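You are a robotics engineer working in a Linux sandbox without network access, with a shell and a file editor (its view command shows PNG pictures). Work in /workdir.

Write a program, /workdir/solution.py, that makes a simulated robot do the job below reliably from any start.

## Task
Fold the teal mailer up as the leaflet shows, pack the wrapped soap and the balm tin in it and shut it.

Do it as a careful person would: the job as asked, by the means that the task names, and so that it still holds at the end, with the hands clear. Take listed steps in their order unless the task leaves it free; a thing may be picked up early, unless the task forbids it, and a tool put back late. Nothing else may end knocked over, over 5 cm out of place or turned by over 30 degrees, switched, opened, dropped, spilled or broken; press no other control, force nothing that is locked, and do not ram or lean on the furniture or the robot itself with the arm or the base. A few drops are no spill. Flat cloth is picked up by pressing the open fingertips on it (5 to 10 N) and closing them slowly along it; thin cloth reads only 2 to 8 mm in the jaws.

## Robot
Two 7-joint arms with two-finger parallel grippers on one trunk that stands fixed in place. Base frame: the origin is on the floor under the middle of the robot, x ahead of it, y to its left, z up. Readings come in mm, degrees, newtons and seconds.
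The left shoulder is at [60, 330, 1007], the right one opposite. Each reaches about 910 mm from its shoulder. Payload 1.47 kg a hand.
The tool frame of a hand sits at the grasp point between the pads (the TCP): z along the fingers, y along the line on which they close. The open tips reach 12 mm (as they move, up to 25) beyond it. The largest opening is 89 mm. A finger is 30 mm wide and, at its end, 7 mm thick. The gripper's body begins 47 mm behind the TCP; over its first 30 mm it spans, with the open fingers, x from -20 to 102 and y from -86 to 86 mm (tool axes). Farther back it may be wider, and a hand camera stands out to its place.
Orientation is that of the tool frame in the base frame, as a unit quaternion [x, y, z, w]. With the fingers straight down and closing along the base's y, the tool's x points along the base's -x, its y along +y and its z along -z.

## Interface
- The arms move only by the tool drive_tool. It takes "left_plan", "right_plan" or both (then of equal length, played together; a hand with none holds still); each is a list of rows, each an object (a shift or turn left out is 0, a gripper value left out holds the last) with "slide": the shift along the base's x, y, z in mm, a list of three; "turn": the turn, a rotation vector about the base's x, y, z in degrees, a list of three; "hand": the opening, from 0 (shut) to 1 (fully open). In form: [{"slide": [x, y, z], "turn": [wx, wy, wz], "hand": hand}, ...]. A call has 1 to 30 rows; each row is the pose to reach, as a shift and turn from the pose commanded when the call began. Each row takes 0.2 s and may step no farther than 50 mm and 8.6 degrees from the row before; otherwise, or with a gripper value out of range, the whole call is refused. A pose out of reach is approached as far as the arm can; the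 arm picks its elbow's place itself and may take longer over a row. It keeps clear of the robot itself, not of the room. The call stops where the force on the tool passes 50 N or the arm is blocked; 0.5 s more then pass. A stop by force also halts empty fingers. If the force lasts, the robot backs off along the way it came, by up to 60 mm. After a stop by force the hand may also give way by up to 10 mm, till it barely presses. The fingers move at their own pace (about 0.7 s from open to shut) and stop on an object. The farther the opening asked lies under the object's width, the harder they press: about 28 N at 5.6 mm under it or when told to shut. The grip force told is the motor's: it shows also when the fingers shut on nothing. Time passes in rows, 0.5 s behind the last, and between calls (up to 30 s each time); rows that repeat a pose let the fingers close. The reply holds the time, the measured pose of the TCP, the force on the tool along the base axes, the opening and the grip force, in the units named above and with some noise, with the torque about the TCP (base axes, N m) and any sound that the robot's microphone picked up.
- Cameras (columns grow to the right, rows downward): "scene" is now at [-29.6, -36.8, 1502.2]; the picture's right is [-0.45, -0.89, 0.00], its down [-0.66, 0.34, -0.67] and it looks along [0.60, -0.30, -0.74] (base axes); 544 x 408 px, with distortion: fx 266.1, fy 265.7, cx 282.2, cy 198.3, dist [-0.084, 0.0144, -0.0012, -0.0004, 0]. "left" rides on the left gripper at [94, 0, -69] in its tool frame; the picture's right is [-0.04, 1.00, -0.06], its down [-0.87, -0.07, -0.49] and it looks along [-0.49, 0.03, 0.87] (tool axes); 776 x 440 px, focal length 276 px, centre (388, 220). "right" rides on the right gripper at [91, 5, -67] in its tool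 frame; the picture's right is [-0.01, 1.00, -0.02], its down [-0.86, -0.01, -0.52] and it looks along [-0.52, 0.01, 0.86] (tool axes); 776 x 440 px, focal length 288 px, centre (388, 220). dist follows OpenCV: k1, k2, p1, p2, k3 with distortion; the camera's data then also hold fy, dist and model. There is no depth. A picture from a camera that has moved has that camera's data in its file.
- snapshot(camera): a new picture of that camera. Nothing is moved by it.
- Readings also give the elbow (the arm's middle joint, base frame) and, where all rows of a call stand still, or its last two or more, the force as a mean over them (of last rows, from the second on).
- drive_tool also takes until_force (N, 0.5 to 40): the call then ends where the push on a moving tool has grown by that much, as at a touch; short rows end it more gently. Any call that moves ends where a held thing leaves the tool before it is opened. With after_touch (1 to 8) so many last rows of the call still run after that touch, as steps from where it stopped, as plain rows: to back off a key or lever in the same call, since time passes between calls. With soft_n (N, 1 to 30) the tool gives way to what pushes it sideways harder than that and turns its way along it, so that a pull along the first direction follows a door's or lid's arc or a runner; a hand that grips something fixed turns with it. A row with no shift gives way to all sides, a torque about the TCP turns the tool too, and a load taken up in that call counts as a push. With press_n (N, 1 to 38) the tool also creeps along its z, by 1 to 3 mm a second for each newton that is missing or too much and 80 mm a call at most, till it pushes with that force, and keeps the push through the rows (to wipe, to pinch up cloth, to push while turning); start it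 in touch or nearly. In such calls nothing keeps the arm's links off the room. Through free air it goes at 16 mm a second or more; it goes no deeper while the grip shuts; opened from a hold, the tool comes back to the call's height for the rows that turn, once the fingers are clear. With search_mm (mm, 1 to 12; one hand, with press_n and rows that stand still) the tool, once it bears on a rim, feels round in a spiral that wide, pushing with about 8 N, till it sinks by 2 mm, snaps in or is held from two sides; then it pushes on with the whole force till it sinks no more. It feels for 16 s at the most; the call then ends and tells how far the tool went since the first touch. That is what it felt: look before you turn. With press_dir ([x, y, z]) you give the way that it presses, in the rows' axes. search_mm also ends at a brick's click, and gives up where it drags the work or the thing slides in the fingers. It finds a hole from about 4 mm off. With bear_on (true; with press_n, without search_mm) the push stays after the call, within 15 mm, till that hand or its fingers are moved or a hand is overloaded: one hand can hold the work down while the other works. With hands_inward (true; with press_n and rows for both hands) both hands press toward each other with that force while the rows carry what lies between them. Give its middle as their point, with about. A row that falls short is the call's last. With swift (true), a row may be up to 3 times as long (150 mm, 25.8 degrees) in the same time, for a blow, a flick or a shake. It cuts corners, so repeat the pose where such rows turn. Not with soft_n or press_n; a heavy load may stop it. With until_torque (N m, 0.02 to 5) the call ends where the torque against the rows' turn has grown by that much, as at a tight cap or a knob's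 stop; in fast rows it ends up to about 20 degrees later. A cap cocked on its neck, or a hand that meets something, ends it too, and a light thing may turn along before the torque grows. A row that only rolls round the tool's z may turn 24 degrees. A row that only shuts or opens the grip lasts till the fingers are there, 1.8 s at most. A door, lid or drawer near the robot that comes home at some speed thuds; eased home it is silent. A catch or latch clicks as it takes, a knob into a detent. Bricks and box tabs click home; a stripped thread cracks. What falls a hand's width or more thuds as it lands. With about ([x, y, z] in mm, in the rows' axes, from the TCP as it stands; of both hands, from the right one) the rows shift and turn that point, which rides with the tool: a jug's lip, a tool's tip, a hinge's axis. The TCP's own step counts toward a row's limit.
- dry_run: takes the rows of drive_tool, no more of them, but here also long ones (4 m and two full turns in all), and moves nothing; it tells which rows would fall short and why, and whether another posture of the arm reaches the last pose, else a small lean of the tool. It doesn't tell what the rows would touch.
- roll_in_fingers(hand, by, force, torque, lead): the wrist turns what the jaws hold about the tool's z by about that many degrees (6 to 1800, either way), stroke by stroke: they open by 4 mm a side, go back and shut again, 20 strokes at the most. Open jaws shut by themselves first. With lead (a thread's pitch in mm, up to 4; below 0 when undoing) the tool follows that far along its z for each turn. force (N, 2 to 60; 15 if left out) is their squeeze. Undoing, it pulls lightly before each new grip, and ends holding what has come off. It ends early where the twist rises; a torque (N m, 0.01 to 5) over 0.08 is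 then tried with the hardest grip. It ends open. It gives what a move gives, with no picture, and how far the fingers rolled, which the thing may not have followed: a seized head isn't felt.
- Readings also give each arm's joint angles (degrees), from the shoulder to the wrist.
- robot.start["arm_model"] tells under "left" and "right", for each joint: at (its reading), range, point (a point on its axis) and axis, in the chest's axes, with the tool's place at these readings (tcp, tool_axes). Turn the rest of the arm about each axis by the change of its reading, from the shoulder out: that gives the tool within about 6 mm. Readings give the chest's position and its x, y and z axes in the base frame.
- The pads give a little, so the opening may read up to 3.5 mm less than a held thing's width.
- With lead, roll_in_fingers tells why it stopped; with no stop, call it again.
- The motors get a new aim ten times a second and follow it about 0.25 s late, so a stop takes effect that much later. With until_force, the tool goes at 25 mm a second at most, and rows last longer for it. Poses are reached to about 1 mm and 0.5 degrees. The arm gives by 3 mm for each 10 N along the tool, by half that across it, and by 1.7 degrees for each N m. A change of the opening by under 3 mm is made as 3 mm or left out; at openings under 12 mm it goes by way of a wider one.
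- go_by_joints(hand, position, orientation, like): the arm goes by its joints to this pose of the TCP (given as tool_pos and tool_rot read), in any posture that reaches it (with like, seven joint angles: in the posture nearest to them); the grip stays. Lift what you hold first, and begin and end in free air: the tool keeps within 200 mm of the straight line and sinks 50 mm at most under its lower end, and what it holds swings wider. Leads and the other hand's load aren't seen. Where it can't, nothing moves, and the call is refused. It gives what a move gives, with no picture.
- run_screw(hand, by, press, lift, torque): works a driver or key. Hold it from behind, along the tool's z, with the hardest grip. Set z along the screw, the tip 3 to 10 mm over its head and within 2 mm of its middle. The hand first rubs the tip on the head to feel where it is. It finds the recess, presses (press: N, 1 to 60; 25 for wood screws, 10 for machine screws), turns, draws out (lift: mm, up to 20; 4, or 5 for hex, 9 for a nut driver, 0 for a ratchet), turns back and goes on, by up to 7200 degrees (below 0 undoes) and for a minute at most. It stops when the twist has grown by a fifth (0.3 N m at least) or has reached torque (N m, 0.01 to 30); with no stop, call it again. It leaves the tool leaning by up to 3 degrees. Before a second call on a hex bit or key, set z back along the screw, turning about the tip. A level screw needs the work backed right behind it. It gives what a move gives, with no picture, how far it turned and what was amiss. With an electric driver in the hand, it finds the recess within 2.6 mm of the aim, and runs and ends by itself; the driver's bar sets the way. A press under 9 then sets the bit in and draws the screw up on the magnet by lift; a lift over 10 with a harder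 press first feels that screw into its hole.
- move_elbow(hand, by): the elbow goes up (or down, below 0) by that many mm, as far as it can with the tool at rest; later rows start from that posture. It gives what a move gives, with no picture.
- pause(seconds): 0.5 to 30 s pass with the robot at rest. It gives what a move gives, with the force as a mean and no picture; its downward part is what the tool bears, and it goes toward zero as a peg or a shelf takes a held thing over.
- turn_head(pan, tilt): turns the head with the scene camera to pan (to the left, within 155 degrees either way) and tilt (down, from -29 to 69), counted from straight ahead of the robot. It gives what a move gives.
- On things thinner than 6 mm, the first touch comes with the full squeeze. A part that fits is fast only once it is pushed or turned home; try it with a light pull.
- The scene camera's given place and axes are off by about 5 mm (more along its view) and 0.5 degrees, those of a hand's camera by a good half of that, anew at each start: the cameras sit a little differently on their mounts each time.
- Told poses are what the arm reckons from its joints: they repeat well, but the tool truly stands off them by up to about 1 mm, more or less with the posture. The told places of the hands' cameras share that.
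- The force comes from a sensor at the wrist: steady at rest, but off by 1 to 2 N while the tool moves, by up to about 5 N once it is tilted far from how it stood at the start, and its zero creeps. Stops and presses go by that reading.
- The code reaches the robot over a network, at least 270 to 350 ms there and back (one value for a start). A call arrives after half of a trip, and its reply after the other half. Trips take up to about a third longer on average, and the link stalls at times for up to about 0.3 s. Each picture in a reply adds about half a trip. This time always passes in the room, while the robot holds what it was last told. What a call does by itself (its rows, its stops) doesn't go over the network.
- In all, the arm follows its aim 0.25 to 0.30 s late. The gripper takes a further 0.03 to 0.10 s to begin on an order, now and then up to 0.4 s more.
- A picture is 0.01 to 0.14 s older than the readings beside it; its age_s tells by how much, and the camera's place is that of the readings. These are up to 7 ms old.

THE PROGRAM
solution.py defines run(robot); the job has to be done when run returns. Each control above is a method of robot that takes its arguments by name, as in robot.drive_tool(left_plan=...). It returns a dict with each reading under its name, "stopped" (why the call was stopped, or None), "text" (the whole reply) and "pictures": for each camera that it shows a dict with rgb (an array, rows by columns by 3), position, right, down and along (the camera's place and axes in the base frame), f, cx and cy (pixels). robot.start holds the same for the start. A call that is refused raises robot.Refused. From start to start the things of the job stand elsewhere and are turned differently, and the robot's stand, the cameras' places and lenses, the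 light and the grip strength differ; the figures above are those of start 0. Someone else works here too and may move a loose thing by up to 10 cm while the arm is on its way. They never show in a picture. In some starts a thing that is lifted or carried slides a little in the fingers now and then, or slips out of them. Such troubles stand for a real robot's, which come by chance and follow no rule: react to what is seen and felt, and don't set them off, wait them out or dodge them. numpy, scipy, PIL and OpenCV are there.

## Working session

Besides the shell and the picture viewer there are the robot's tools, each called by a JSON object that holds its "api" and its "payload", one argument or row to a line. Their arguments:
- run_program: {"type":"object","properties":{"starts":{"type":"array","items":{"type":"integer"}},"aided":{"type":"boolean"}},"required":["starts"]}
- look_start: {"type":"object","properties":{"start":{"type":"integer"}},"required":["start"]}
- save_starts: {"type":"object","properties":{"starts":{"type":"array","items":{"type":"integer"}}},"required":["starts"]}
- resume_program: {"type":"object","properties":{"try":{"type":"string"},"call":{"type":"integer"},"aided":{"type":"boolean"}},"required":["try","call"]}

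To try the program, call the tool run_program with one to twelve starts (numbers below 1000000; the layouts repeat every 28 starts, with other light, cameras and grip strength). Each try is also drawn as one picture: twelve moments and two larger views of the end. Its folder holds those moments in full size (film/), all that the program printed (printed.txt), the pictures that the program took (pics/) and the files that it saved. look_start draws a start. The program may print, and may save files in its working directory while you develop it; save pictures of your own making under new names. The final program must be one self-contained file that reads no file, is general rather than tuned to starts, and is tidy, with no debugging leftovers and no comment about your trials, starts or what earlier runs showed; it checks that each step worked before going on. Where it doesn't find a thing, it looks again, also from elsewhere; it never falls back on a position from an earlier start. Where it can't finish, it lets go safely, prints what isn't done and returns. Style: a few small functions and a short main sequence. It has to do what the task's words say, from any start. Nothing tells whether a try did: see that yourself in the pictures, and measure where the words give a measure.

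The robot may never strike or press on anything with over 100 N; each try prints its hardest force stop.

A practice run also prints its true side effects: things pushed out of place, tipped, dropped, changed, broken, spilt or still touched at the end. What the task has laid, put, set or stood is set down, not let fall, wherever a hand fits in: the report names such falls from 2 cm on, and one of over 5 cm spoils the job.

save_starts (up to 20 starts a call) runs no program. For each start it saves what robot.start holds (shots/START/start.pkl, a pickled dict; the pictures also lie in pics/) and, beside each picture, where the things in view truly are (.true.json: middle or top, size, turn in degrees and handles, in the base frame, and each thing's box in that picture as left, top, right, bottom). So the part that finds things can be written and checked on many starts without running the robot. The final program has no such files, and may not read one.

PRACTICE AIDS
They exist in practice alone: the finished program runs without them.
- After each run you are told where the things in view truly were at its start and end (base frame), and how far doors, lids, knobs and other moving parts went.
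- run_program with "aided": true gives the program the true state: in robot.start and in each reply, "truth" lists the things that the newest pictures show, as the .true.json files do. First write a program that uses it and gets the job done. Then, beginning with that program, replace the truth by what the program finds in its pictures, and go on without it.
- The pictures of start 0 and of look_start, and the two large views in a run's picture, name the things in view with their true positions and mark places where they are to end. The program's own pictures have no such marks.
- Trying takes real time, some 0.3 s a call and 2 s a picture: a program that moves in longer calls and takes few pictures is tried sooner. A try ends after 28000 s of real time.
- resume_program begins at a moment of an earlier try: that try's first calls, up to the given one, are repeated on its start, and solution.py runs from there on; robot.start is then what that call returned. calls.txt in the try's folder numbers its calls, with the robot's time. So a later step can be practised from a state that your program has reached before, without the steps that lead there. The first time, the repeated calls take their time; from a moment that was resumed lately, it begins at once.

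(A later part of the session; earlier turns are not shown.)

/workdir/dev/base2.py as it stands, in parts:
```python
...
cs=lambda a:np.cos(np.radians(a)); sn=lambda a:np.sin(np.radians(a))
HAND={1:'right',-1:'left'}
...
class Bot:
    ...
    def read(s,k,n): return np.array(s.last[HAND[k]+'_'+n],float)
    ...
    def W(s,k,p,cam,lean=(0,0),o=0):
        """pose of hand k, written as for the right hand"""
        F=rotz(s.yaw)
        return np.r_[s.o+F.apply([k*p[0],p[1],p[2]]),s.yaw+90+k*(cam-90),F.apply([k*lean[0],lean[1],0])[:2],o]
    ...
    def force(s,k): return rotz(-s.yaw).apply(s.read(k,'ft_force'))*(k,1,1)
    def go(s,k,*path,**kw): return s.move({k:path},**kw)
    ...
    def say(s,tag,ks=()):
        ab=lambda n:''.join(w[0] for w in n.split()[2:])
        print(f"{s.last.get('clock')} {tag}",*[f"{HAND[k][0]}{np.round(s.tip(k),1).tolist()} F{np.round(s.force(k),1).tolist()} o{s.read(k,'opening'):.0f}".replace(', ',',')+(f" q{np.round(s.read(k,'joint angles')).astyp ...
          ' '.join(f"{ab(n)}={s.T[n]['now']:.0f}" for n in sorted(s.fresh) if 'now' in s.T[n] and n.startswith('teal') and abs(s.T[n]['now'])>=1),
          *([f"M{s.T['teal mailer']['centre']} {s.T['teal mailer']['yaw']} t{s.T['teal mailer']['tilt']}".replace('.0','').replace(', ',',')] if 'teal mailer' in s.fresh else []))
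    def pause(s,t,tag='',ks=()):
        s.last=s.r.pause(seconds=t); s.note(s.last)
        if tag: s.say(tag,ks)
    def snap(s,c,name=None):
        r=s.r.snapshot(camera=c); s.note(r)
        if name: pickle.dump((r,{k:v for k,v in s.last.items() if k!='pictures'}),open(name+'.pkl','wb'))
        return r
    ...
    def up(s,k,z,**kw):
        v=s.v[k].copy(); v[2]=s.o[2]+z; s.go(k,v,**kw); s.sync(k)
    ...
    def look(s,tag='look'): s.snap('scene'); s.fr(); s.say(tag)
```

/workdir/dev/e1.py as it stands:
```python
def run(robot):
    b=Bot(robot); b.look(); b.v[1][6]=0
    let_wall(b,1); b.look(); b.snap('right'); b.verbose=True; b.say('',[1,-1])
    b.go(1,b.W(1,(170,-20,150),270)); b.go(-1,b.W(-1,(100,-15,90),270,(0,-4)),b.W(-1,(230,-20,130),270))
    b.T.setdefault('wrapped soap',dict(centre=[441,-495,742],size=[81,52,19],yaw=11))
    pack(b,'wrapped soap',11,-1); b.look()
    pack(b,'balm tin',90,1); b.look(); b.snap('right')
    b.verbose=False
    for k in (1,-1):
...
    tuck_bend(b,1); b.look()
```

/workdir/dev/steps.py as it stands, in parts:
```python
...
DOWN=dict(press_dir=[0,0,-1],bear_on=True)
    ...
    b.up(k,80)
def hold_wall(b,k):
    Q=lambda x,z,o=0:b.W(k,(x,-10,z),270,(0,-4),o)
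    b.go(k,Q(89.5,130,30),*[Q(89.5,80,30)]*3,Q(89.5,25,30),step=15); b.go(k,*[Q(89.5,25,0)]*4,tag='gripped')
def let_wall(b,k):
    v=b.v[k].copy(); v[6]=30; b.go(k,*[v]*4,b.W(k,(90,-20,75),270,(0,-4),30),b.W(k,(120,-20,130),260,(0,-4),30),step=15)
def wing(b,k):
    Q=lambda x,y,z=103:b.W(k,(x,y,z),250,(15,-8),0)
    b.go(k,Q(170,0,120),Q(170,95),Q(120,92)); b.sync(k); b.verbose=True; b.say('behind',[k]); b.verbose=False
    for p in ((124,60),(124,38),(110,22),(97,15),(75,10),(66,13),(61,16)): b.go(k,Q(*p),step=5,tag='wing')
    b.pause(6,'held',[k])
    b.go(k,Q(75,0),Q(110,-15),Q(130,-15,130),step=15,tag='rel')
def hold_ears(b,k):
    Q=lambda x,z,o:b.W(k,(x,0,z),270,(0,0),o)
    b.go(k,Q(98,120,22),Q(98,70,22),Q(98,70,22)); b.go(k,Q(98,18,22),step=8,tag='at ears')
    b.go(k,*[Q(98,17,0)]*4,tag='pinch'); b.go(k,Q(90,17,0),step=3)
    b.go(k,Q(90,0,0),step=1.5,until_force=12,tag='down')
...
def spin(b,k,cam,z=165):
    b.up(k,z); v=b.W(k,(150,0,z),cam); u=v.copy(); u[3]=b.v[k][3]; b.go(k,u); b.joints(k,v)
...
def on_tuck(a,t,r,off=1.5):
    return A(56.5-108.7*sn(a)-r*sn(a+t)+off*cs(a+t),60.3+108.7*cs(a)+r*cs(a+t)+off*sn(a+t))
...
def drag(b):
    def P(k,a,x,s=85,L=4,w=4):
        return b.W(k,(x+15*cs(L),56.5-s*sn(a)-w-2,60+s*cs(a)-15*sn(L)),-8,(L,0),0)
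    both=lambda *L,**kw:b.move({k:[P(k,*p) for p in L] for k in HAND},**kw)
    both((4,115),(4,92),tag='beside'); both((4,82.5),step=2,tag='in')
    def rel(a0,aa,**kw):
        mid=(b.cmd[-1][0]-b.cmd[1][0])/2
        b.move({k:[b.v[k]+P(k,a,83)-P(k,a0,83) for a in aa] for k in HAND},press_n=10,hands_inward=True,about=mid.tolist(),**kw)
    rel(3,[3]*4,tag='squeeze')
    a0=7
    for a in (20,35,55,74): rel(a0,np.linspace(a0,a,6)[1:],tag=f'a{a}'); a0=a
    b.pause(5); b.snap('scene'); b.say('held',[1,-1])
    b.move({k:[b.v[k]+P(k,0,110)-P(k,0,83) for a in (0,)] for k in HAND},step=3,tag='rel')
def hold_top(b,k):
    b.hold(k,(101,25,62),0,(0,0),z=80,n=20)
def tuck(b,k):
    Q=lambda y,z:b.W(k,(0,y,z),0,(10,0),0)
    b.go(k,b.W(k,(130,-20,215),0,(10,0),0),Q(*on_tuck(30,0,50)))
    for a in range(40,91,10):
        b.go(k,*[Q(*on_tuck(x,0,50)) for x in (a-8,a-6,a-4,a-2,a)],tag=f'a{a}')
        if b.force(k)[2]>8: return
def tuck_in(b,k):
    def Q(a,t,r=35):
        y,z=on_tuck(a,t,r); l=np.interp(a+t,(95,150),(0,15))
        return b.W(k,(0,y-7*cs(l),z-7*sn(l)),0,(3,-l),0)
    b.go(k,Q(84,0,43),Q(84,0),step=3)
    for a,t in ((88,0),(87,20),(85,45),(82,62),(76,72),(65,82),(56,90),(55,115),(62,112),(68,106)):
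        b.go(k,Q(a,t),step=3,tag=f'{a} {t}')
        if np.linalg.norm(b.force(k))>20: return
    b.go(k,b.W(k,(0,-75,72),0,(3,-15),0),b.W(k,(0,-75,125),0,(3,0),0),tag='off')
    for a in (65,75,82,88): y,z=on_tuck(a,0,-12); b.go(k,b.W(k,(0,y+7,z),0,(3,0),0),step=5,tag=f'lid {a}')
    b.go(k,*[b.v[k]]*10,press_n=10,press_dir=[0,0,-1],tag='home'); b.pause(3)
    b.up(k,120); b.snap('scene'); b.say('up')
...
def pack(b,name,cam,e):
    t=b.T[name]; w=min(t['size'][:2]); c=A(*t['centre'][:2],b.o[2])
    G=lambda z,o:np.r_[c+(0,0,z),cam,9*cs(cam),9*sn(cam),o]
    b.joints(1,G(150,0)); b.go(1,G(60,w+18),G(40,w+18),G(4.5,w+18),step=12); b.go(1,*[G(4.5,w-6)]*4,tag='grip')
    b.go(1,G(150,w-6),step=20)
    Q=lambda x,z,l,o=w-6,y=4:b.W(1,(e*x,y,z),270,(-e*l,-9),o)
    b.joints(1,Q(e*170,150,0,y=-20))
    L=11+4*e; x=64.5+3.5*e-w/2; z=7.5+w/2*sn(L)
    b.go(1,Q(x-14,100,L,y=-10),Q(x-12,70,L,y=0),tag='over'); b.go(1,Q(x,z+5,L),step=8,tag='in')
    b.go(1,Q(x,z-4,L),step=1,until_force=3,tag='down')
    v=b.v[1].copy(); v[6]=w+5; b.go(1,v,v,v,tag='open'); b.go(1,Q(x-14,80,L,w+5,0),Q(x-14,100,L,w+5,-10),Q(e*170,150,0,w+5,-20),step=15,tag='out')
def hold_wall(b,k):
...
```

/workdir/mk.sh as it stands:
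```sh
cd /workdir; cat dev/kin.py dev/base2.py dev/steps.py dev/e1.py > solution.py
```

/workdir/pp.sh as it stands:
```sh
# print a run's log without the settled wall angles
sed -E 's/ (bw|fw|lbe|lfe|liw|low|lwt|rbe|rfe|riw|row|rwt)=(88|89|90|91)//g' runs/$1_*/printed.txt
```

{"api": "resume_program", "payload": {
  "try": "048_start16",
  "call": 269,
  "aided": true
}}

```text
start 16: the program ran to its end; ended at 670 s after 40 calls; force stops 0; side effects: gift box right dust is still touched; gift box left dust is still touched; gift box flap is still touched; picture: runs/060_start16/film.png
truly, at the start (base frame, mm): teal mailer middle [493.0, -183.0, 734.0], turned -96.0 degrees; wrapped soap middle [441.0, -495.0, 742.0], turned 11.0 degrees; teal mailer inside top [497.0, -184.0, 736.0], turned -96.0 degrees; balm tin middle [528.0, -449.0, 742.0], turned -9.0 degrees; teal mailer left front ear middle [422.0, -60.0, 734.0], turned to -0.0 degrees (shut 90.0, open 0.0); teal mailer left outer wall middle [507.0, -61.0, 734.0], turned to -0.0 degrees (shut 90.0, open 0.0); teal mailer left wall top middle [510.0, -28.0, 734.0], turned to 0.0 degrees (shut 90.0, open 0.0); teal mailer left inner wall middle [514.0, 4.0, 734.0], turned to 0.0 degrees (shut 90.0, open 0.0); teal mailer front wall middle [408.0, -174.0, 734.0], turned to 0.0 degrees (shut 90.0, open 0.0); teal mailer left back ear middle [590.0, -78.0, 734.0], turned to 0.0 degrees (shut 90.0, open 0.0); teal mailer back wall middle [579.0, -193.0, 734.0], turned to -0.0 degrees (shut 90.0, open 0.0); scrap tin middle [518.0, 116.0, 746.0], turned -140.0 degrees; teal mailer right inner wall middle [473.0, -370.0, 734.0], turned to 0.0 degrees (shut 90.0, open 0.0); teal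 mailer right front ear middle [396.0, -288.0, 734.0], turned to -0.0 degrees (shut 90.0, open 0.0); teal mailer left lid wing middle [675.0, -99.0, 734.0], turned to 0.0 degrees (shut 90.0, open 0.0); teal mailer right outer wall middle [480.0, -305.0, 734.0], turned to -0.0 degrees (shut 90.0, open 0.0)
truly, at the end (base frame, mm): teal mailer middle [477.0, -200.0, 734.0], turned -92.0 degrees; wrapped soap middle [442.0, -495.0, 742.0], turned 11.0 degrees; teal mailer inside top [481.0, -201.0, 736.0], turned -92.0 degrees; balm tin middle [413.0, -344.0, 742.0], turned 48.0 degrees; teal mailer right lid wing middle [510.0, -271.0, 848.0], turned to 125.8 degrees (shut 90.0, open 0.0); teal mailer left lid wing middle [534.0, -99.0, 849.0], turned to 1.9 degrees (shut 90.0, open 0.0); teal mailer lid middle [530.0, -203.0, 848.0], turned to 3.6 degrees (shut 90.0, open 0.0); teal mailer tuck flap middle [536.0, -203.0, 927.0], turned to -23.6 degrees (shut 90.0, open 0.0); teal mailer right wall top middle [473.0, -291.0, 793.0], turned to 89.4 degrees (shut 90.0, open 0.0); teal mailer left wall top middle [480.0, -110.0, 793.0], turned to 92.5 degrees (shut 90.0, open 0.0); teal mailer right inner wall middle [473.0, -287.0, 765.0], turned to 89.9 degrees (shut 90.0, open 0.0); teal mailer right back ear middle [505.0, -292.0, 763.0], turned to 89.5 degrees (shut 90.0, open 0.0); teal mailer right outer wall middle [473.0, -294.0, 764.0], turned to 89.5 degrees (shut 90.0, open 0.0); teal mailer left outer wall middle [480.0, -107.0, 764.0], turned to 89.5 degrees (shut 90.0, open 0.0); teal mailer left inner wall middle [480.0, -114.0, 764.0], turned to 86.8 degrees (shut 90.0, open 0.0); teal mailer right front ear middle [442.0, -289.0, 763.0], turned to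 89.5 degrees (shut 90.0, open 0.0)
truly, parts that move: teal mailer left front ear turns from 90 (shut) to 0 (open) degrees: -0 at the start, -0 to 89.5 on the way, 89.5 at the end; teal mailer left outer wall turns from 90 (shut) to 0 (open) degrees: -0 at the start, -0 to 89.5 on the way, 89.5 at the end; teal mailer left wall top turns from 90 (shut) to 0 (open) degrees: 0 at the start, 0 to 92.5 on the way, 92.5 at the end; teal mailer left inner wall turns from 90 (shut) to 0 (open) degrees: 0 at the start, 0 to 86.8 on the way, 86.8 at the end; teal mailer front wall turns from 90 (shut) to 0 (open) degrees: 0 at the start, 0 to 89.7 on the way, 89.7 at the end; teal mailer left back ear turns from 90 (shut) to 0 (open) degrees: 0 at the start, 0 to 89.5 on the way, 89.5 at the end; teal mailer back wall turns from 90 (shut) to 0 (open) degrees: -0 at the start, -0 to 88.9 on the way, 88.9 at the end; teal mailer right inner wall turns from 90 (shut) to 0 (open) degrees: 0 at the start, 0 to 89.9 on the way, 89.9 at the end
9.0, 5.0, -1.0, 122.0, -11.0, 52.0, -94.0] None
621.4 grip r[222.2,145.3,8.9] F[0.7,0.3,-0.9] o56 q[-9,22,-2,127,-16,30,-88] lfe=90 liw=87 low=90 lwt=92 rbe=90 rfe=90 riw=90 row=90 rwt=89 M[481,-188,734] -113 t0
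joints 1 [3.0, -29.0, -3.0, 157.0, -7.0, 44.0, -151.0] 0.0 [0.0, -25.0, -0.0, 153.0, -7.0, 45.0, -145.0] stopped (right hand): the held thing left the tool; the commanded pose is now the measured one
628.5 over r[27.4,1.8,70.1] F[0.6,0.3,0.0] o51 q[7,9,17,132,-27,48,-113] bw=89 fw=90 liw=87 lwt=92 l=2 rbe=90 rfe=90 riw=90 row=90 rwt=89 M[481,-188,734] -113 t0
630.7 in r[39.7,5.6,23.2] F[0.7,0.2,-0.7] o51 q[7,15,14,134,-33,41,-109] bw=89 fw=90 liw=87 low=90 lwt=92 l=2 rbe=90 rfe=90 riw=90 row=90 rwt=89 M[481,-188,734] -113 t0
633.3 down r[39.6,5.4,13.6] F[0.4,-0.0,-0.4] o51 q[7,16,14,134,-34,40,-108] bw=89 fw=90 liw=87 low=90 lwt=92 l=2 rbe=90 rfe=90 riw=90 row=90 rwt=89 M[481,-188,734] -113 t0
634.8 open r[39.4,6.3,14.3] F[0.4,0.1,-0.4] o61 q[7,17,14,133,-34,40,-108] bw=89 fw=90 liw=87 low=90 lwt=92 l=2 rbe=90 rfe=90 riw=90 row=90 rwt=89 M[481,-188,734] -113 t0
639.2 out r[169.7,-18.2,150.1] F[0.6,0.1,-0.3] o61 q[2,-28,-2,157,-6,43,-152] lfe=90 low=90 lwt=92 rbe=90 rfe=90 riw=90 row=90 rwt=89 M[481,-188,734] -113 t0
639.2 look lfe=90 low=90 lwt=92 rbe=90 rfe=90 riw=90 row=90 rwt=89 M[481,-188,734] -113 t0
joints 1 [-1.0, -15.0, 1.0, 145.0, 1.0, 50.0, 113.0] 0.0 [-4.0, -15.0, 5.0, 145.0, 2.0, 50.0, 112.0] None
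joints -1 [40.0, 31.0, -2.0, 86.0, 1.0, 63.0, 105.0] 0.0 [41.0, 31.0, -4.0, 86.0, 2.0, 63.0, 104.0] None
657.5 look lbe=90 lfe=90 liw=87 low=90 lwt=92 rbe=90 rfe=90 riw=90 row=90 rwt=89 M[481,-188,734] -113 t0
661.1 at r[114.7,51.4,129.6] F[0.6,-0.1,-0.4] o34 q[-4,-5,7,138,-1,44,117] l[116.2,51.5,130.2] F[-0.4,0.4,0.3] o34 q[43,41,-4,72,1,63,107] lbe=90 liw=87 low=90 lwt=92 l=2 rbe=90 riw=90 row=90 rwt=89 M[481,-188,734] -113 t0
663.2 pinch r[114.7,51.4,129.5] F[0.6,-0.3,-0.2] o3 q[-4,-5,7,138,-1,44,117] l[116.1,51.5,130.1] F[-0.3,0.4,0.4] o3 q[43,41,-4,72,1,63,107] lbe=90 liw=87 low=90 lwt=92 l=4 rbe=90 riw=90 row=90 rwt=89 M[480,-188,734] -113 t0
   ! right hand out of reach, approached as far as the arm can: row 27 (row 27: joint 7 at its end (1 is at the shoulder); short by 3.0 mm and 4.0 degrees)
669.5 EXIT r[61.0,24.6,127.1] F[3.9,-3.9,1.1] o3 q[-102,-106,63,126,91,118,174] l[117.9,53.6,129.8] F[2.2,4.1,0.8] o3 q[49,33,-8,86,2,59,130] lbe=90 liw=87 llw=2 low=90 lwt=92 l=4 rbe=90 riw=90 rlw=126 row=90 rwt=89 tf=-24 M[477,-200,734] -92 t0
```

```bash
cd /workdir && sh pp.sh 060 | head -40 | tail -35
```

```text
574.4 look liw=87 lwt=92 l=2 M[479,-188,735] -112 t0
578.9 look liw=87 lwt=92 l=2 M[480,-188,734] -113 t0
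578.9  r[121.5,-19.4,129.3] F[0.2,-0.0,-1.0] o30 q[9,-18,-2,150,-3,44,-138] l[85.0,-1.5,69.5] F[0.1,0.4,0.4] o0 q[42,39,3,85,-3,56,-156] liw=87 lwt=92 l=2 M[480,-188,734] -113 t0
joints 1 [-21.0, 0.0, -0.0, 126.0, -5.0, 62.0, -29.0] 0.0 [-13.0, 0.0, -7.0, 126.0, -6.0, 62.0, -29.0] None
592.9 grip r[297.7,83.5,8.7] F[0.5,0.2,-1.3] o51 q[-14,16,-7,133,-4,38,-29] liw=87 lwt=92 M[481,-188,734] -113 t0
   ! stopped in row 5 (right hand): the held thing left the tool; the commanded pose is now the measured one
joints 1 [3.0, -29.0, -3.0, 157.0, -7.0, 44.0, -151.0] 0.0 [3.0, -29.0, -2.0, 157.0, -7.0, 44.0, -152.0] None
602.4 over r[-22.5,-0.0,69.7] F[0.6,0.2,-0.3] o48 q[13,5,8,141,-5,22,-132] liw=87 lwt=92 l=2 M[481,-188,734] -113 t0
604.6 in r[-35.3,3.6,18.7] F[0.2,0.1,-0.4] o48 q[15,15,6,140,-10,14,-127] liw=87 lwt=92 l=2 M[481,-188,734] -113 t0
607.3 down r[-35.1,4.1,9.6] F[0.7,0.3,-0.7] o48 q[15,16,6,140,-11,13,-126] liw=87 lwt=92 l=2 M[481,-188,734] -113 t0
608.7 open r[-34.9,3.9,10.4] F[0.5,0.4,-0.5] o57 q[15,17,6,139,-11,13,-126] liw=87 lwt=92 l=2 M[481,-188,734] -113 t0
613.7 out r[170.7,-20.0,149.7] F[0.1,0.2,-0.6] o57 q[3,-29,-2,158,-7,43,-151] lwt=92 M[481,-188,734] -113 t0
613.7 look lwt=92 M[481,-188,734] -113 t0
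joints 1 [-10.0, 5.0, 0.0, 122.0, -11.0, 52.0, -94.0] 0.0 [-9.0, 5.0, -1.0, 122.0, -11.0, 52.0, -94.0] None
621.4 grip r[222.2,145.3,8.9] F[0.7,0.3,-0.9] o56 q[-9,22,-2,127,-16,30,-88] liw=87 lwt=92 M[481,-188,734] -113 t0
joints 1 [3.0, -29.0, -3.0, 157.0, -7.0, 44.0, -151.0] 0.0 [0.0, -25.0, -0.0, 153.0, -7.0, 45.0, -145.0] stopped (right hand): the held thing left the tool; the commanded pose is now the measured one
628.5 over r[27.4,1.8,70.1] F[0.6,0.3,0.0] o51 q[7,9,17,132,-27,48,-113] liw=87 lwt=92 l=2 M[481,-188,734] -113 t0
630.7 in r[39.7,5.6,23.2] F[0.7,0.2,-0.7] o51 q[7,15,14,134,-33,41,-109] liw=87 lwt=92 l=2 M[481,-188,734] -113 t0
633.3 down r[39.6,5.4,13.6] F[0.4,-0.0,-0.4] o51 q[7,16,14,134,-34,40,-108] liw=87 lwt=92 l=2 M[481,-188,734] -113 t0
634.8 open r[39.4,6.3,14.3] F[0.4,0.1,-0.4] o61 q[7,17,14,133,-34,40,-108] liw=87 lwt=92 l=2 M[481,-188,734] -113 t0
639.2 out r[169.7,-18.2,150.1] F[0.6,0.1,-0.3] o61 q[2,-28,-2,157,-6,43,-152] lwt=92 M[481,-188,734] -113 t0
639.2 look lwt=92 M[481,-188,734] -113 t0
joints 1 [-1.0, -15.0, 1.0, 145.0, 1.0, 50.0, 113.0] 0.0 [-4.0, -15.0, 5.0, 145.0, 2.0, 50.0, 112.0] None
joints -1 [40.0, 31.0, -2.0, 86.0, 1.0, 63.0, 105.0] 0.0 [41.0, 31.0, -4.0, 86.0, 2.0, 63.0, 104.0] None
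657.5 look liw=87 lwt=92 M[481,-188,734] -113 t0
661.1 at r[114.7,51.4,129.6] F[0.6,-0.1,-0.4] o34 q[-4,-5,7,138,-1,44,117] l[116.2,51.5,130.2] F[-0.4,0.4,0.3] o34 q[43,41,-4,72,1,63,107] liw=87 lwt=92 l=2 M[481,-188,734] -113 t0
663.2 pinch r[114.7,51.4,129.5] F[0.6,-0.3,-0.2] o3 q[-4,-5,7,138,-1,44,117] l[116.1,51.5,130.1] F[-0.3,0.4,0.4] o3 q[43,41,-4,72,1,63,107] liw=87 lwt=92 l=4 M[480,-188,734] -113 t0
   ! right hand out of reach, approached as far as the arm can: row 27 (row 27: joint 7 at its end (1 is at the shoulder); short by 3.0 mm and 4.0 degrees)
669.5 EXIT r[61.0,24.6,127.1] F[3.9,-3.9,1.1] o3 q[-102,-106,63,126,91,118,174] l[117.9,53.6,129.8] F[2.2,4.1,0.8] o3 q[49,33,-8,86,2,59,130] liw=87 llw=2 lwt=92 l=4 rlw=126 tf=-24 M[477,-200,734] -92 t0
```

```bash
cd /workdir
python3 - <<'E'
s=open('dev/steps.py').read()
s=s[:s.index('def wings')]
s=s.replace("G(8,w+18),step=12); b.go(1,*[G(8,w-4)]*4","G(4.5,w+18),step=12); b.go(1,*[G(4.5,w-6)]*4").replace("w-4","w-6").replace("z=11+w/2*sn(L)","z=7.5+w/2*sn(L)")
s+='''def hold_wall(b,k):
    Q=lambda z,o=0,x=89.5:b.W(k,(x,-33-(z-42)*.14,z),270,(0,-8),o)
    b.go(k,Q(100,30,140),Q(80,30),Q(80,30)); b.go(k,Q(42,30),step=10); b.go(k,*[Q(42,0)]*4,tag='gripped')
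def let_wall(b,k):
    v=b.v[k].copy(); v[6]=24; b.go(k,*[v]*3,b.W(k,(90,-38,75),270,(0,-8),24),b.W(k,(150,-38,90),270,(0,-8),24),step=15)
def tuck_bend(b,k):
    Q=lambda y,z:b.W(k,(15,y,z),270,(0,0),0)
    y=on_tuck(3,0,53)[0]
    b.go(k,b.W(k,(150,0,200),270),b.W(k,(130,y,232),270),Q(y,232)); b.go(k,Q(y,215),step=1,until_force=3,tag='on edge')
    for a in (10,18,26): b.go(k,*[Q(*on_tuck(x,0,51,0)) for x in (a-6,a-4,a-2,a)],tag=f'a{a}')
    for t in (20,40,60): b.go(k,*[Q(*on_tuck(26,x,51,0)) for x in (t-15,t-10,t-5,t)],tag=f't{t}')
    for a,t in ((24,80),(22,95),(20,110),(18,120),(16,130)): b.go(k,Q(*on_tuck(a,t,36)-(15,0)),step=3,tag=f't{t}')
    b.pause(5,'held',[k])
    b.go(k,*[Q(*on_tuck(18,t,38)-(15,0)) for t in range(120,59,-15)],b.W(k,(15,-50,190),270),b.W(k,(150,-20,190),270),tag='rel')
'''
open('dev/steps.py','w').write(s)
s=open('dev/e1.py').read()
s=s[:s.index("    for k in HAND: spin")]+'''    b.verbose=False
    for k in (1,-1):
        hold_wall(b,k); b.look(); wing(b,-k); let_wall(b,k); b.look()
    tuck_bend(b,1); b.look()
'''
open('dev/e1.py','w').write(s)
E
sh mk.sh
```

```text
(no output)
```

{"api": "resume_program", "payload": {
  "try": "048_start16",
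  "call": 269,
  "aided": true
}}

```text
start 16: the program ran to its end; ended at 740 s after 77 calls; force stops 0; side effects: none; picture: runs/061_start16/film.png
truly, at the start (base frame, mm): teal mailer middle [493.0, -183.0, 734.0], turned -96.0 degrees; wrapped soap middle [441.0, -495.0, 742.0], turned 11.0 degrees; teal mailer inside top [497.0, -184.0, 736.0], turned -96.0 degrees; balm tin middle [528.0, -449.0, 742.0], turned -9.0 degrees; teal mailer left front ear middle [422.0, -60.0, 734.0], turned to -0.0 degrees (shut 90.0, open 0.0); teal mailer left outer wall middle [507.0, -61.0, 734.0], turned to -0.0 degrees (shut 90.0, open 0.0); teal mailer left wall top middle [510.0, -28.0, 734.0], turned to 0.0 degrees (shut 90.0, open 0.0); teal mailer left inner wall middle [514.0, 4.0, 734.0], turned to 0.0 degrees (shut 90.0, open 0.0); teal mailer front wall middle [408.0, -174.0, 734.0], turned to 0.0 degrees (shut 90.0, open 0.0); teal mailer left back ear middle [590.0, -78.0, 734.0], turned to 0.0 degrees (shut 90.0, open 0.0); teal mailer back wall middle [579.0, -193.0, 734.0], turned to -0.0 degrees (shut 90.0, open 0.0); scrap tin middle [518.0, 116.0, 746.0], turned -140.0 degrees; teal mailer right inner wall middle [473.0, -370.0, 734.0], turned to 0.0 degrees (shut 90.0, open 0.0); teal mailer right front ear middle [396.0, -288.0, 734.0], turned to -0.0 degrees (shut 90.0, open 0.0); teal mailer left lid wing middle [675.0, -99.0, 734.0], turned to 0.0 degrees (shut 90.0, open 0.0); teal mailer right outer wall middle [480.0, -305.0, 734.0], turned to -0.0 degrees (shut 90.0, open 0.0)
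truly, at the end (base frame, mm): teal mailer middle [489.0, -192.0, 734.0], turned -112.0 degrees; wrapped soap middle [505.0, -161.0, 745.0], turned 158.0 degrees; teal mailer inside top [493.0, -193.0, 736.0], turned -112.0 degrees; balm tin middle [476.0, -230.0, 745.0], turned 57.0 degrees; teal mailer left wall top middle [523.0, -108.0, 793.0], turned to 91.5 degrees (shut 90.0, open 0.0); teal mailer left lid wing middle [544.0, -120.0, 843.0], turned to 78.1 degrees (shut 90.0, open 0.0); teal mailer left front ear middle [494.0, -96.0, 763.0], turned to 89.5 degrees (shut 90.0, open 0.0); teal mailer left outer wall middle [525.0, -105.0, 764.0], turned to 89.5 degrees (shut 90.0, open 0.0); teal mailer left inner wall middle [522.0, -112.0, 764.0], turned to 87.8 degrees (shut 90.0, open 0.0); teal mailer right lid wing middle [478.0, -280.0, 843.0], turned to 78.1 degrees (shut 90.0, open 0.0); teal mailer tuck flap middle [495.0, -194.0, 903.0], turned to 71.9 degrees (shut 90.0, open 0.0); teal mailer right wall top middle [455.0, -275.0, 794.0], turned to 85.7 degrees (shut 90.0, open 0.0); teal mailer front wall middle [437.0, -170.0, 764.0], turned to 89.7 degrees (shut 90.0, open 0.0); teal mailer lid middle [530.0, -208.0, 847.0], turned to 11.5 degrees (shut 90.0, open 0.0); teal mailer right outer wall middle [454.0, -278.0, 764.0], turned to 89.5 degrees (shut 90.0, open 0.0); teal mailer right inner wall middle [456.0, -271.0, 765.0], turned to 93.6 degrees (shut 90.0, open 0.0)
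truly, parts that move: teal mailer left front ear turns from 90 (shut) to 0 (open) degrees: -0 at the start, -0 to 90 on the way, 89.5 at the end; teal mailer left outer wall turns from 90 (shut) to 0 (open) degrees: -0 at the start, -0 to 90.4 on the way, 89.5 at the end; teal mailer left wall top turns from 90 (shut) to 0 (open) degrees: 0 at the start, 0 to 92.9 on the way, 91.5 at the end; teal mailer left inner wall turns from 90 (shut) to 0 (open) degrees: 0 at the start, 0 to 87.8 on the way, 87.8 at the end; teal mailer front wall turns from 90 (shut) to 0 (open) degrees: 0 at the start, 0 to 89.7 on the way, 89.7 at the end; teal mailer left back ear turns from 90 (shut) to 0 (open) degrees: 0 at the start, 0 to 90 on the way, 89.5 at the end; teal mailer back wall turns from 90 (shut) to 0 (open) degrees: -0 at the start, -0 to 91.3 on the way, 91.3 at the end; teal mailer right inner wall turns from 90 (shut) to 0 (open) degrees: 0 at the start, 0 to 94 on the way, 93.6 at the end
130.7,-15.6,129.8] F[0.9,-0.1,-0.1] o0 fw=90 lbe=90 lfe=90 liw=88 llw=78 low=90 lwt=93 rfe=90 riw=94 rlw=78 row=90 rwt=86 M[483,-189,734] -113 t0
706.4 look lbe=90 lfe=90 liw=88 llw=78 low=90 lwt=92 rbe=90 rfe=90 riw=94 rlw=78 row=90 rwt=86 M[483,-189,734] -113 t0
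713.5 on edge r[14.7,49.2,222.3] F[0.7,-0.4,0.6] o0 bw=90 fw=90 lbe=90 lfe=90 liw=88 llw=78 low=90 lwt=92 l=3 rlw=78 M[483,-189,734] -113 t0
715.1 a10 r[15.0,28.6,220.1] F[1.1,0.0,4.1] o0 bw=90 fw=90 lbe=90 lfe=90 liw=88 llw=78 low=90 lwt=92 l=10 rlw=78 M[483,-189,734] -113 t0
716.8 a18 r[15.3,7.3,214.9] F[1.8,-0.3,5.2] o0 bw=91 fw=90 lbe=90 lfe=90 liw=88 llw=78 low=90 lwt=92 l=16 rlw=78 rwt=86 tf=4 M[483,-189,734] -113 t0
718.4 a26 r[15.2,-13.2,207.1] F[1.9,-0.8,5.6] o0 bw=91 fw=90 lbe=90 lfe=90 liw=88 llw=78 low=90 lwt=92 l=22 rlw=78 rwt=86 tf=5 M[483,-189,734] -113 t0
720.0 t20 r[15.1,-27.7,197.7] F[2.9,-1.6,7.5] o0 bw=91 fw=90 lbe=90 lfe=90 liw=88 llw=78 low=90 lwt=92 l=25 rlw=79 rwt=86 tf=17 M[483,-189,734] -113 t0
721.7 t40 r[14.7,-38.4,182.2] F[0.9,-2.2,5.6] o0 fw=90 lbe=90 lfe=90 liw=88 llw=78 low=90 lwt=92 l=25 rfe=90 rlw=80 rwt=86 tf=38 M[484,-189,734] -113 t0
723.3 t60 r[14.3,-42.6,163.3] F[-0.3,-1.2,3.4] o0 fw=90 lbe=90 lfe=90 liw=88 llw=78 low=90 lwt=92 l=25 rfe=90 rlw=80 rwt=86 tf=60 M[485,-189,734] -113 t0
724.9 t80 r[14.2,-38.7,154.9] F[-0.5,-2.2,4.3] o0 fw=90 lbe=90 lfe=90 liw=88 llw=78 low=90 lwt=92 l=24 rfe=90 rlw=78 rwt=86 tf=74 M[486,-189,734] -113 t0
726.4 t95 r[14.0,-32.5,148.5] F[-0.4,-1.9,3.5] o0 fw=90 lbe=90 lfe=90 liw=88 llw=78 low=90 lwt=92 l=22 rfe=90 rlw=78 rwt=86 tf=90 M[486,-189,734] -113 t0
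728.0 t110 r[14.1,-25.8,142.2] F[-0.1,-2.2,3.6] o0 fw=90 lbe=90 lfe=90 liw=88 llw=78 low=90 lwt=92 l=20 riw=94 rlw=78 rwt=86 tf=105 M[486,-189,734] -113 t0
729.4 t120 r[14.8,-17.8,139.5] F[0.7,-1.6,3.4] o0 fw=90 lbe=90 lfe=90 liw=88 llw=78 low=90 lwt=92 l=19 riw=94 rlw=78 rwt=86 tf=113 M[489,-191,734] -112 t0
730.8 t130 r[14.9,-10.6,137.5] F[0.7,-1.4,3.2] o0 fw=90 lbe=90 lfe=90 liw=88 llw=78 low=90 lwt=92 l=17 riw=94 rlw=78 rwt=86 tf=122 M[489,-192,734] -112 t0
736.6 held r[14.9,-10.4,137.5] F[1.0,-1.2,3.7] o0 fw=90 lbe=90 lfe=90 liw=88 llw=78 low=90 lwt=92 l=17 riw=94 rlw=78 rwt=86 tf=122 M[489,-192,734] -112 t0
739.6 rel r[150.9,-20.9,190.3] F[0.7,0.1,-0.3] o0 fw=90 lbe=90 lfe=90 liw=88 llw=78 low=90 lwt=92 l=12 rlw=78 row=90 rwt=86 tf=72 M[489,-192,734] -112 t0
739.6 look fw=90 lbe=90 lfe=90 liw=88 llw=78 low=90 lwt=92 l=12 rlw=78 row=90 rwt=86 tf=72 M[489,-192,734] -112 t0
```

```bash
cd /workdir && sed -i 's/(88|89|90|91)/(87|88|89|90|91|92)/' pp.sh; sh pp.sh 061 | cut -c1-120 | grep -v "^joints" | head -58
```

```text
574.4 look l=2 M[479,-188,735] -112 t0
578.7 look l=2 M[480,-188,734] -112 t0
578.7  r[150.4,-39.3,89.4] F[0.4,0.5,-0.7] o24 q[9,-22,-5,162,-10,32,-146] l[85.0,-0.1,69.5] F[0.1,0.4,0.4] o0 q[42,39,3
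591.9 grip r[299.0,79.2,5.7] F[0.4,0.4,-1.1] o51 q[-12,17,-9,133,-3,38,-30] M[481,-188,734] -113 t0
600.5 over r[-23.3,-0.3,70.9] F[0.3,0.2,-1.1] o51 q[13,5,8,141,-4,23,-134] l=2 M[481,-188,734] -113 t0
602.9 in r[-35.3,3.3,16.8] F[0.6,0.1,-1.2] o51 q[15,15,6,140,-9,14,-129] l=2 M[481,-188,734] -113 t0
605.4 down r[-35.0,3.8,11.5] F[0.4,-0.4,0.2] o51 q[15,16,5,140,-10,13,-129] l=2 M[481,-188,734] -113 t0
606.8 open r[-35.0,3.8,10.5] F[0.7,0.2,-0.2] o57 q[16,16,5,140,-10,13,-128] l=2 M[481,-188,734] -113 t0
611.9 out r[170.3,-20.0,150.1] F[0.6,0.1,-0.2] o57 q[4,-28,-3,156,-7,44,-153] M[481,-188,734] -113 t0
611.9 look M[481,-188,734] -113 t0
620.1 grip r[221.6,144.9,5.5] F[0.8,0.4,-1.1] o56 q[-9,22,-3,127,-16,30,-88] M[481,-188,734] -113 t0
627.2 over r[28.3,-0.0,70.4] F[0.3,0.7,-1.1] o56 q[8,9,16,132,-27,47,-114] l=2 M[481,-188,734] -113 t0
629.4 in r[40.9,4.4,20.4] F[0.4,0.2,-0.8] o56 q[7,15,14,134,-33,40,-109] l=2 M[481,-188,734] -113 t0
632.1 down r[40.9,4.6,12.9] F[1.5,-0.1,1.8] o56 q[8,16,13,134,-34,39,-108] l=2 M[481,-188,734] -113 t0
633.5 open r[39.3,4.7,12.7] F[0.0,0.2,3.3] o62 q[8,16,13,134,-34,38,-108] l=2 M[481,-188,734] -113 t0
638.0 out r[170.9,-19.2,150.1] F[0.8,0.6,-0.6] o61 q[3,-28,-2,157,-7,43,-152] M[481,-188,734] -113 t0
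638.0 look M[481,-188,734] -113 t0
644.5 gripped r[90.7,-31.9,41.5] F[0.3,0.0,-0.6] o9 l=2 M[482,-188,734] -113 t0
644.5 look l=2 M[482,-188,734] -113 t0
648.0 behind l[120.0,92.1,103.3] F[-0.4,0.5,0.2] o0 q[32,45,5,73,12,52,-155] l=2 M[482,-188,734] -113 t0
650.2 wing l[124.6,59.7,102.1] F[-0.3,1.5,0.7] o0 llw=8 M[481,-187,734] -112 t0
652.1 wing l[124.8,38.7,102.5] F[0.2,3.7,-0.3] o0 llw=23 M[479,-185,734] -111 t0
653.9 wing l[111.7,22.9,102.7] F[1.2,2.5,0.3] o0 llw=59 M[480,-187,735] -112 t0
655.3 wing l[101.6,16.8,103.5] F[4.9,1.9,2.0] o0 llw=73 M[481,-189,737] -113 t1
657.2 wing l[86.0,14.2,107.0] F[12.4,0.9,5.8] o0 llw=86 M[483,-192,742] -115 t5
658.4 wing l[66.9,12.8,102.3] F[1.2,0.3,0.6] o0 llw=126 l=3 riw=94 rwt=86 M[482,-189,734] -113 t0
659.6 wing l[61.2,15.1,102.7] F[1.1,-0.0,0.9] o0 llw=135 l=3 riw=94 rwt=86 M[482,-189,734] -113 t0
666.4 held l[61.6,15.0,102.6] F[0.9,-0.2,0.8] o0 llw=134 l=3 riw=94 rwt=86 M[482,-189,734] -113 t0
668.8 rel l[130.6,-16.0,129.4] F[-0.4,0.7,0.2] o0 llw=78 riw=94 rwt=86 M[482,-188,734] -113 t0
672.1 look llw=78 riw=94 rwt=86 M[482,-188,734] -113 t0
678.4 gripped l[89.5,-33.7,41.0] F[-0.3,-0.3,0.5] o9 llw=78 lwt=93 riw=94 rwt=86 M[482,-189,734] -113 t0
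678.4 look llw=78 lwt=93 riw=94 rwt=86 M[482,-189,734] -113 t0
681.9 behind r[120.6,93.3,103.2] F[0.3,0.3,0.1] o0 q[14,0,-18,140,24,29,-162] llw=78 lwt=93 l=3 rwt=86 M[482,-189,734] -
684.2 wing r[124.0,59.9,103.0] F[1.0,1.6,-0.6] o0 llw=78 lwt=93 riw=94 rlw=9 rwt=86 M[481,-189,734] -113 t0
686.0 wing r[124.0,38.8,103.2] F[0.6,3.1,-0.9] o0 llw=78 lwt=93 riw=94 rlw=24 rwt=86 M[478,-189,735] -115 t0
687.9 wing r[110.5,21.8,103.0] F[2.1,2.5,-0.8] o0 llw=78 lwt=93 riw=94 rlw=62 rwt=86 M[480,-188,735] -114 t0
689.4 wing r[98.5,15.1,103.3] F[4.9,1.8,0.8] o0 llw=78 lwt=93 riw=94 rlw=77 rwt=86 M[484,-186,736] -113 t1
691.2 wing r[75.5,9.2,102.9] F[2.4,0.4,-0.4] o0 llw=78 lwt=93 l=7 riw=94 rlw=114 rwt=86 M[483,-188,735] -113 t0
692.4 wing r[66.5,11.9,103.2] F[2.2,-0.1,-0.6] o0 llw=78 lwt=93 l=5 riw=94 rlw=128 rwt=86 M[483,-188,734] -113 t0
693.7 wing r[61.5,15.0,103.0] F[2.0,0.2,-0.4] o0 llw=78 lwt=93 l=4 riw=94 rlw=134 rwt=86 M[483,-188,734] -113 t0
700.5 held r[61.3,15.2,103.3] F[1.6,-0.3,-0.1] o0 llw=78 lwt=93 l=3 riw=94 rlw=133 rwt=86 M[483,-189,734] -113 t0
703.0 rel r[130.7,-15.6,129.8] F[0.9,-0.1,-0.1] o0 llw=78 lwt=93 riw=94 rlw=78 rwt=86 M[483,-189,734] -113 t0
706.4 look llw=78 riw=94 rlw=78 rwt=86 M[483,-189,734] -113 t0
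713.5 on edge r[14.7,49.2,222.3] F[0.7,-0.4,0.6] o0 llw=78 l=3 rlw=78 M[483,-189,734] -113 t0
715.1 a10 r[15.0,28.6,220.1] F[1.1,0.0,4.1] o0 llw=78 l=10 rlw=78 M[483,-189,734] -113 t0
716.8 a18 r[15.3,7.3,214.9] F[1.8,-0.3,5.2] o0 llw=78 l=16 rlw=78 rwt=86 tf=4 M[483,-189,734] -113 t0
718.4 a26 r[15.2,-13.2,207.1] F[1.9,-0.8,5.6] o0 llw=78 l=22 rlw=78 rwt=86 tf=5 M[483,-189,734] -113 t0
720.0 t20 r[15.1,-27.7,197.7] F[2.9,-1.6,7.5] o0 llw=78 l=25 rlw=79 rwt=86 tf=17 M[483,-189,734] -113 t0
721.7 t40 r[14.7,-38.4,182.2] F[0.9,-2.2,5.6] o0 llw=78 l=25 rlw=80 rwt=86 tf=38 M[484,-189,734] -113 t0
723.3 t60 r[14.3,-42.6,163.3] F[-0.3,-1.2,3.4] o0 llw=78 l=25 rlw=80 rwt=86 tf=60 M[485,-189,734] -113 t0
724.9 t80 r[14.2,-38.7,154.9] F[-0.5,-2.2,4.3] o0 llw=78 l=24 rlw=78 rwt=86 tf=74 M[486,-189,734] -113 t0
726.4 t95 r[14.0,-32.5,148.5] F[-0.4,-1.9,3.5] o0 llw=78 l=22 rlw=78 rwt=86 tf=90 M[486,-189,734] -113 t0
728.0 t110 r[14.1,-25.8,142.2] F[-0.1,-2.2,3.6] o0 llw=78 l=20 riw=94 rlw=78 rwt=86 tf=105 M[486,-189,734] -113 t0
729.4 t120 r[14.8,-17.8,139.5] F[0.7,-1.6,3.4] o0 llw=78 l=19 riw=94 rlw=78 rwt=86 tf=113 M[489,-191,734] -112 t0
730.8 t130 r[14.9,-10.6,137.5] F[0.7,-1.4,3.2] o0 llw=78 l=17 riw=94 rlw=78 rwt=86 tf=122 M[489,-192,734] -112 t0
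736.6 held r[14.9,-10.4,137.5] F[1.0,-1.2,3.7] o0 llw=78 l=17 riw=94 rlw=78 rwt=86 tf=122 M[489,-192,734] -112 t0
739.6 rel r[150.9,-20.9,190.3] F[0.7,0.1,-0.3] o0 llw=78 l=12 rlw=78 rwt=86 tf=72 M[489,-192,734] -112 t0
739.6 look llw=78 l=12 rlw=78 rwt=86 tf=72 M[489,-192,734] -112 t0
```

```bash
cd /workdir
python3 - <<'E'
s=open('dev/steps.py').read()
s=s.replace("both((4,115),(4,92),tag='beside'); both((4,82.5),step=2,tag='in')","both((12,115),(12,92),tag='beside'); both((12,82.5),step=2,tag='in')").replace("    a0=7\n    for a in (20,35,55,74)","    a0=15\n    for a in (35,55,74)")
s+='''def hold_top(b,k):
    Q=lambda z:b.W(k,(101,25,z),0,(8,0),0)
    b.go(k,Q(82),Q(67)); b.go(k,Q(55),step=1,until_force=3,tag='touch')
    b.go(k,*[b.v[k]]*6,press_n=25,**DOWN,tag='hold')
def tuck_in(b,k):
    def Q(a,t,r=35):
        y,z=on_tuck(a,t,r); l=np.interp(a+t,(95,150),(0,15))
        return b.W(k,(-10,y-7*cs(l),z-7*sn(l)),0,(6,-l),0)
    b.go(k,b.W(k,(125,-30,165),0,(4,0),0),Q(25,72))
    for a in (40,52,64): b.go(k,*[Q(x,72) for x in (a-9,a-6,a-3,a)],tag=f'a{a}')
    for a,t in ((63,82),(60,95),(57,114),(62,112),(68,106)):
        b.go(k,Q(a,t),step=3,tag=f'{a} {t}')
        if np.linalg.norm(b.force(k))>20: raise SystemExit
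    b.go(k,b.W(k,(-10,-75,72),0,(6,-15),0),b.W(k,(20,-75,125),0,(6,0),0),tag='off')
def shut(b,k):
    for a in (65,75,82,87): y,z=on_tuck(a,0,-12); b.go(k,b.W(k,(0,y+7,z),0,(0,0),0),step=5,tag=f'lid {a}',until_force=15)
    b.go(k,*[b.v[k]]*10,press_n=10,press_dir=[0,0,-1],tag='home'); b.pause(3)
    b.up(k,120); b.snap('scene'); b.say('up')
'''
open('dev/steps.py','w').write(s)
E
cat > dev/e1.py <<'E'
def run(robot):
    b=Bot(robot); b.look()
    for k in HAND: spin(b,k,0,150)
    drag(b); b.look(); hold_top(b,-1); b.look()
    tuck_in(b,1); b.go(-1,*[b.v[-1]]*5,press_n=1,press_dir=[0,0,-1]); b.up(-1,80); b.go(-1,b.W(-1,(220,0,120),0)); b.look()
    shut(b,1); b.pause(20); b.look(); b.snap('left'); b.snap('right')
E
sh mk.sh
```

```text
(no output)
```

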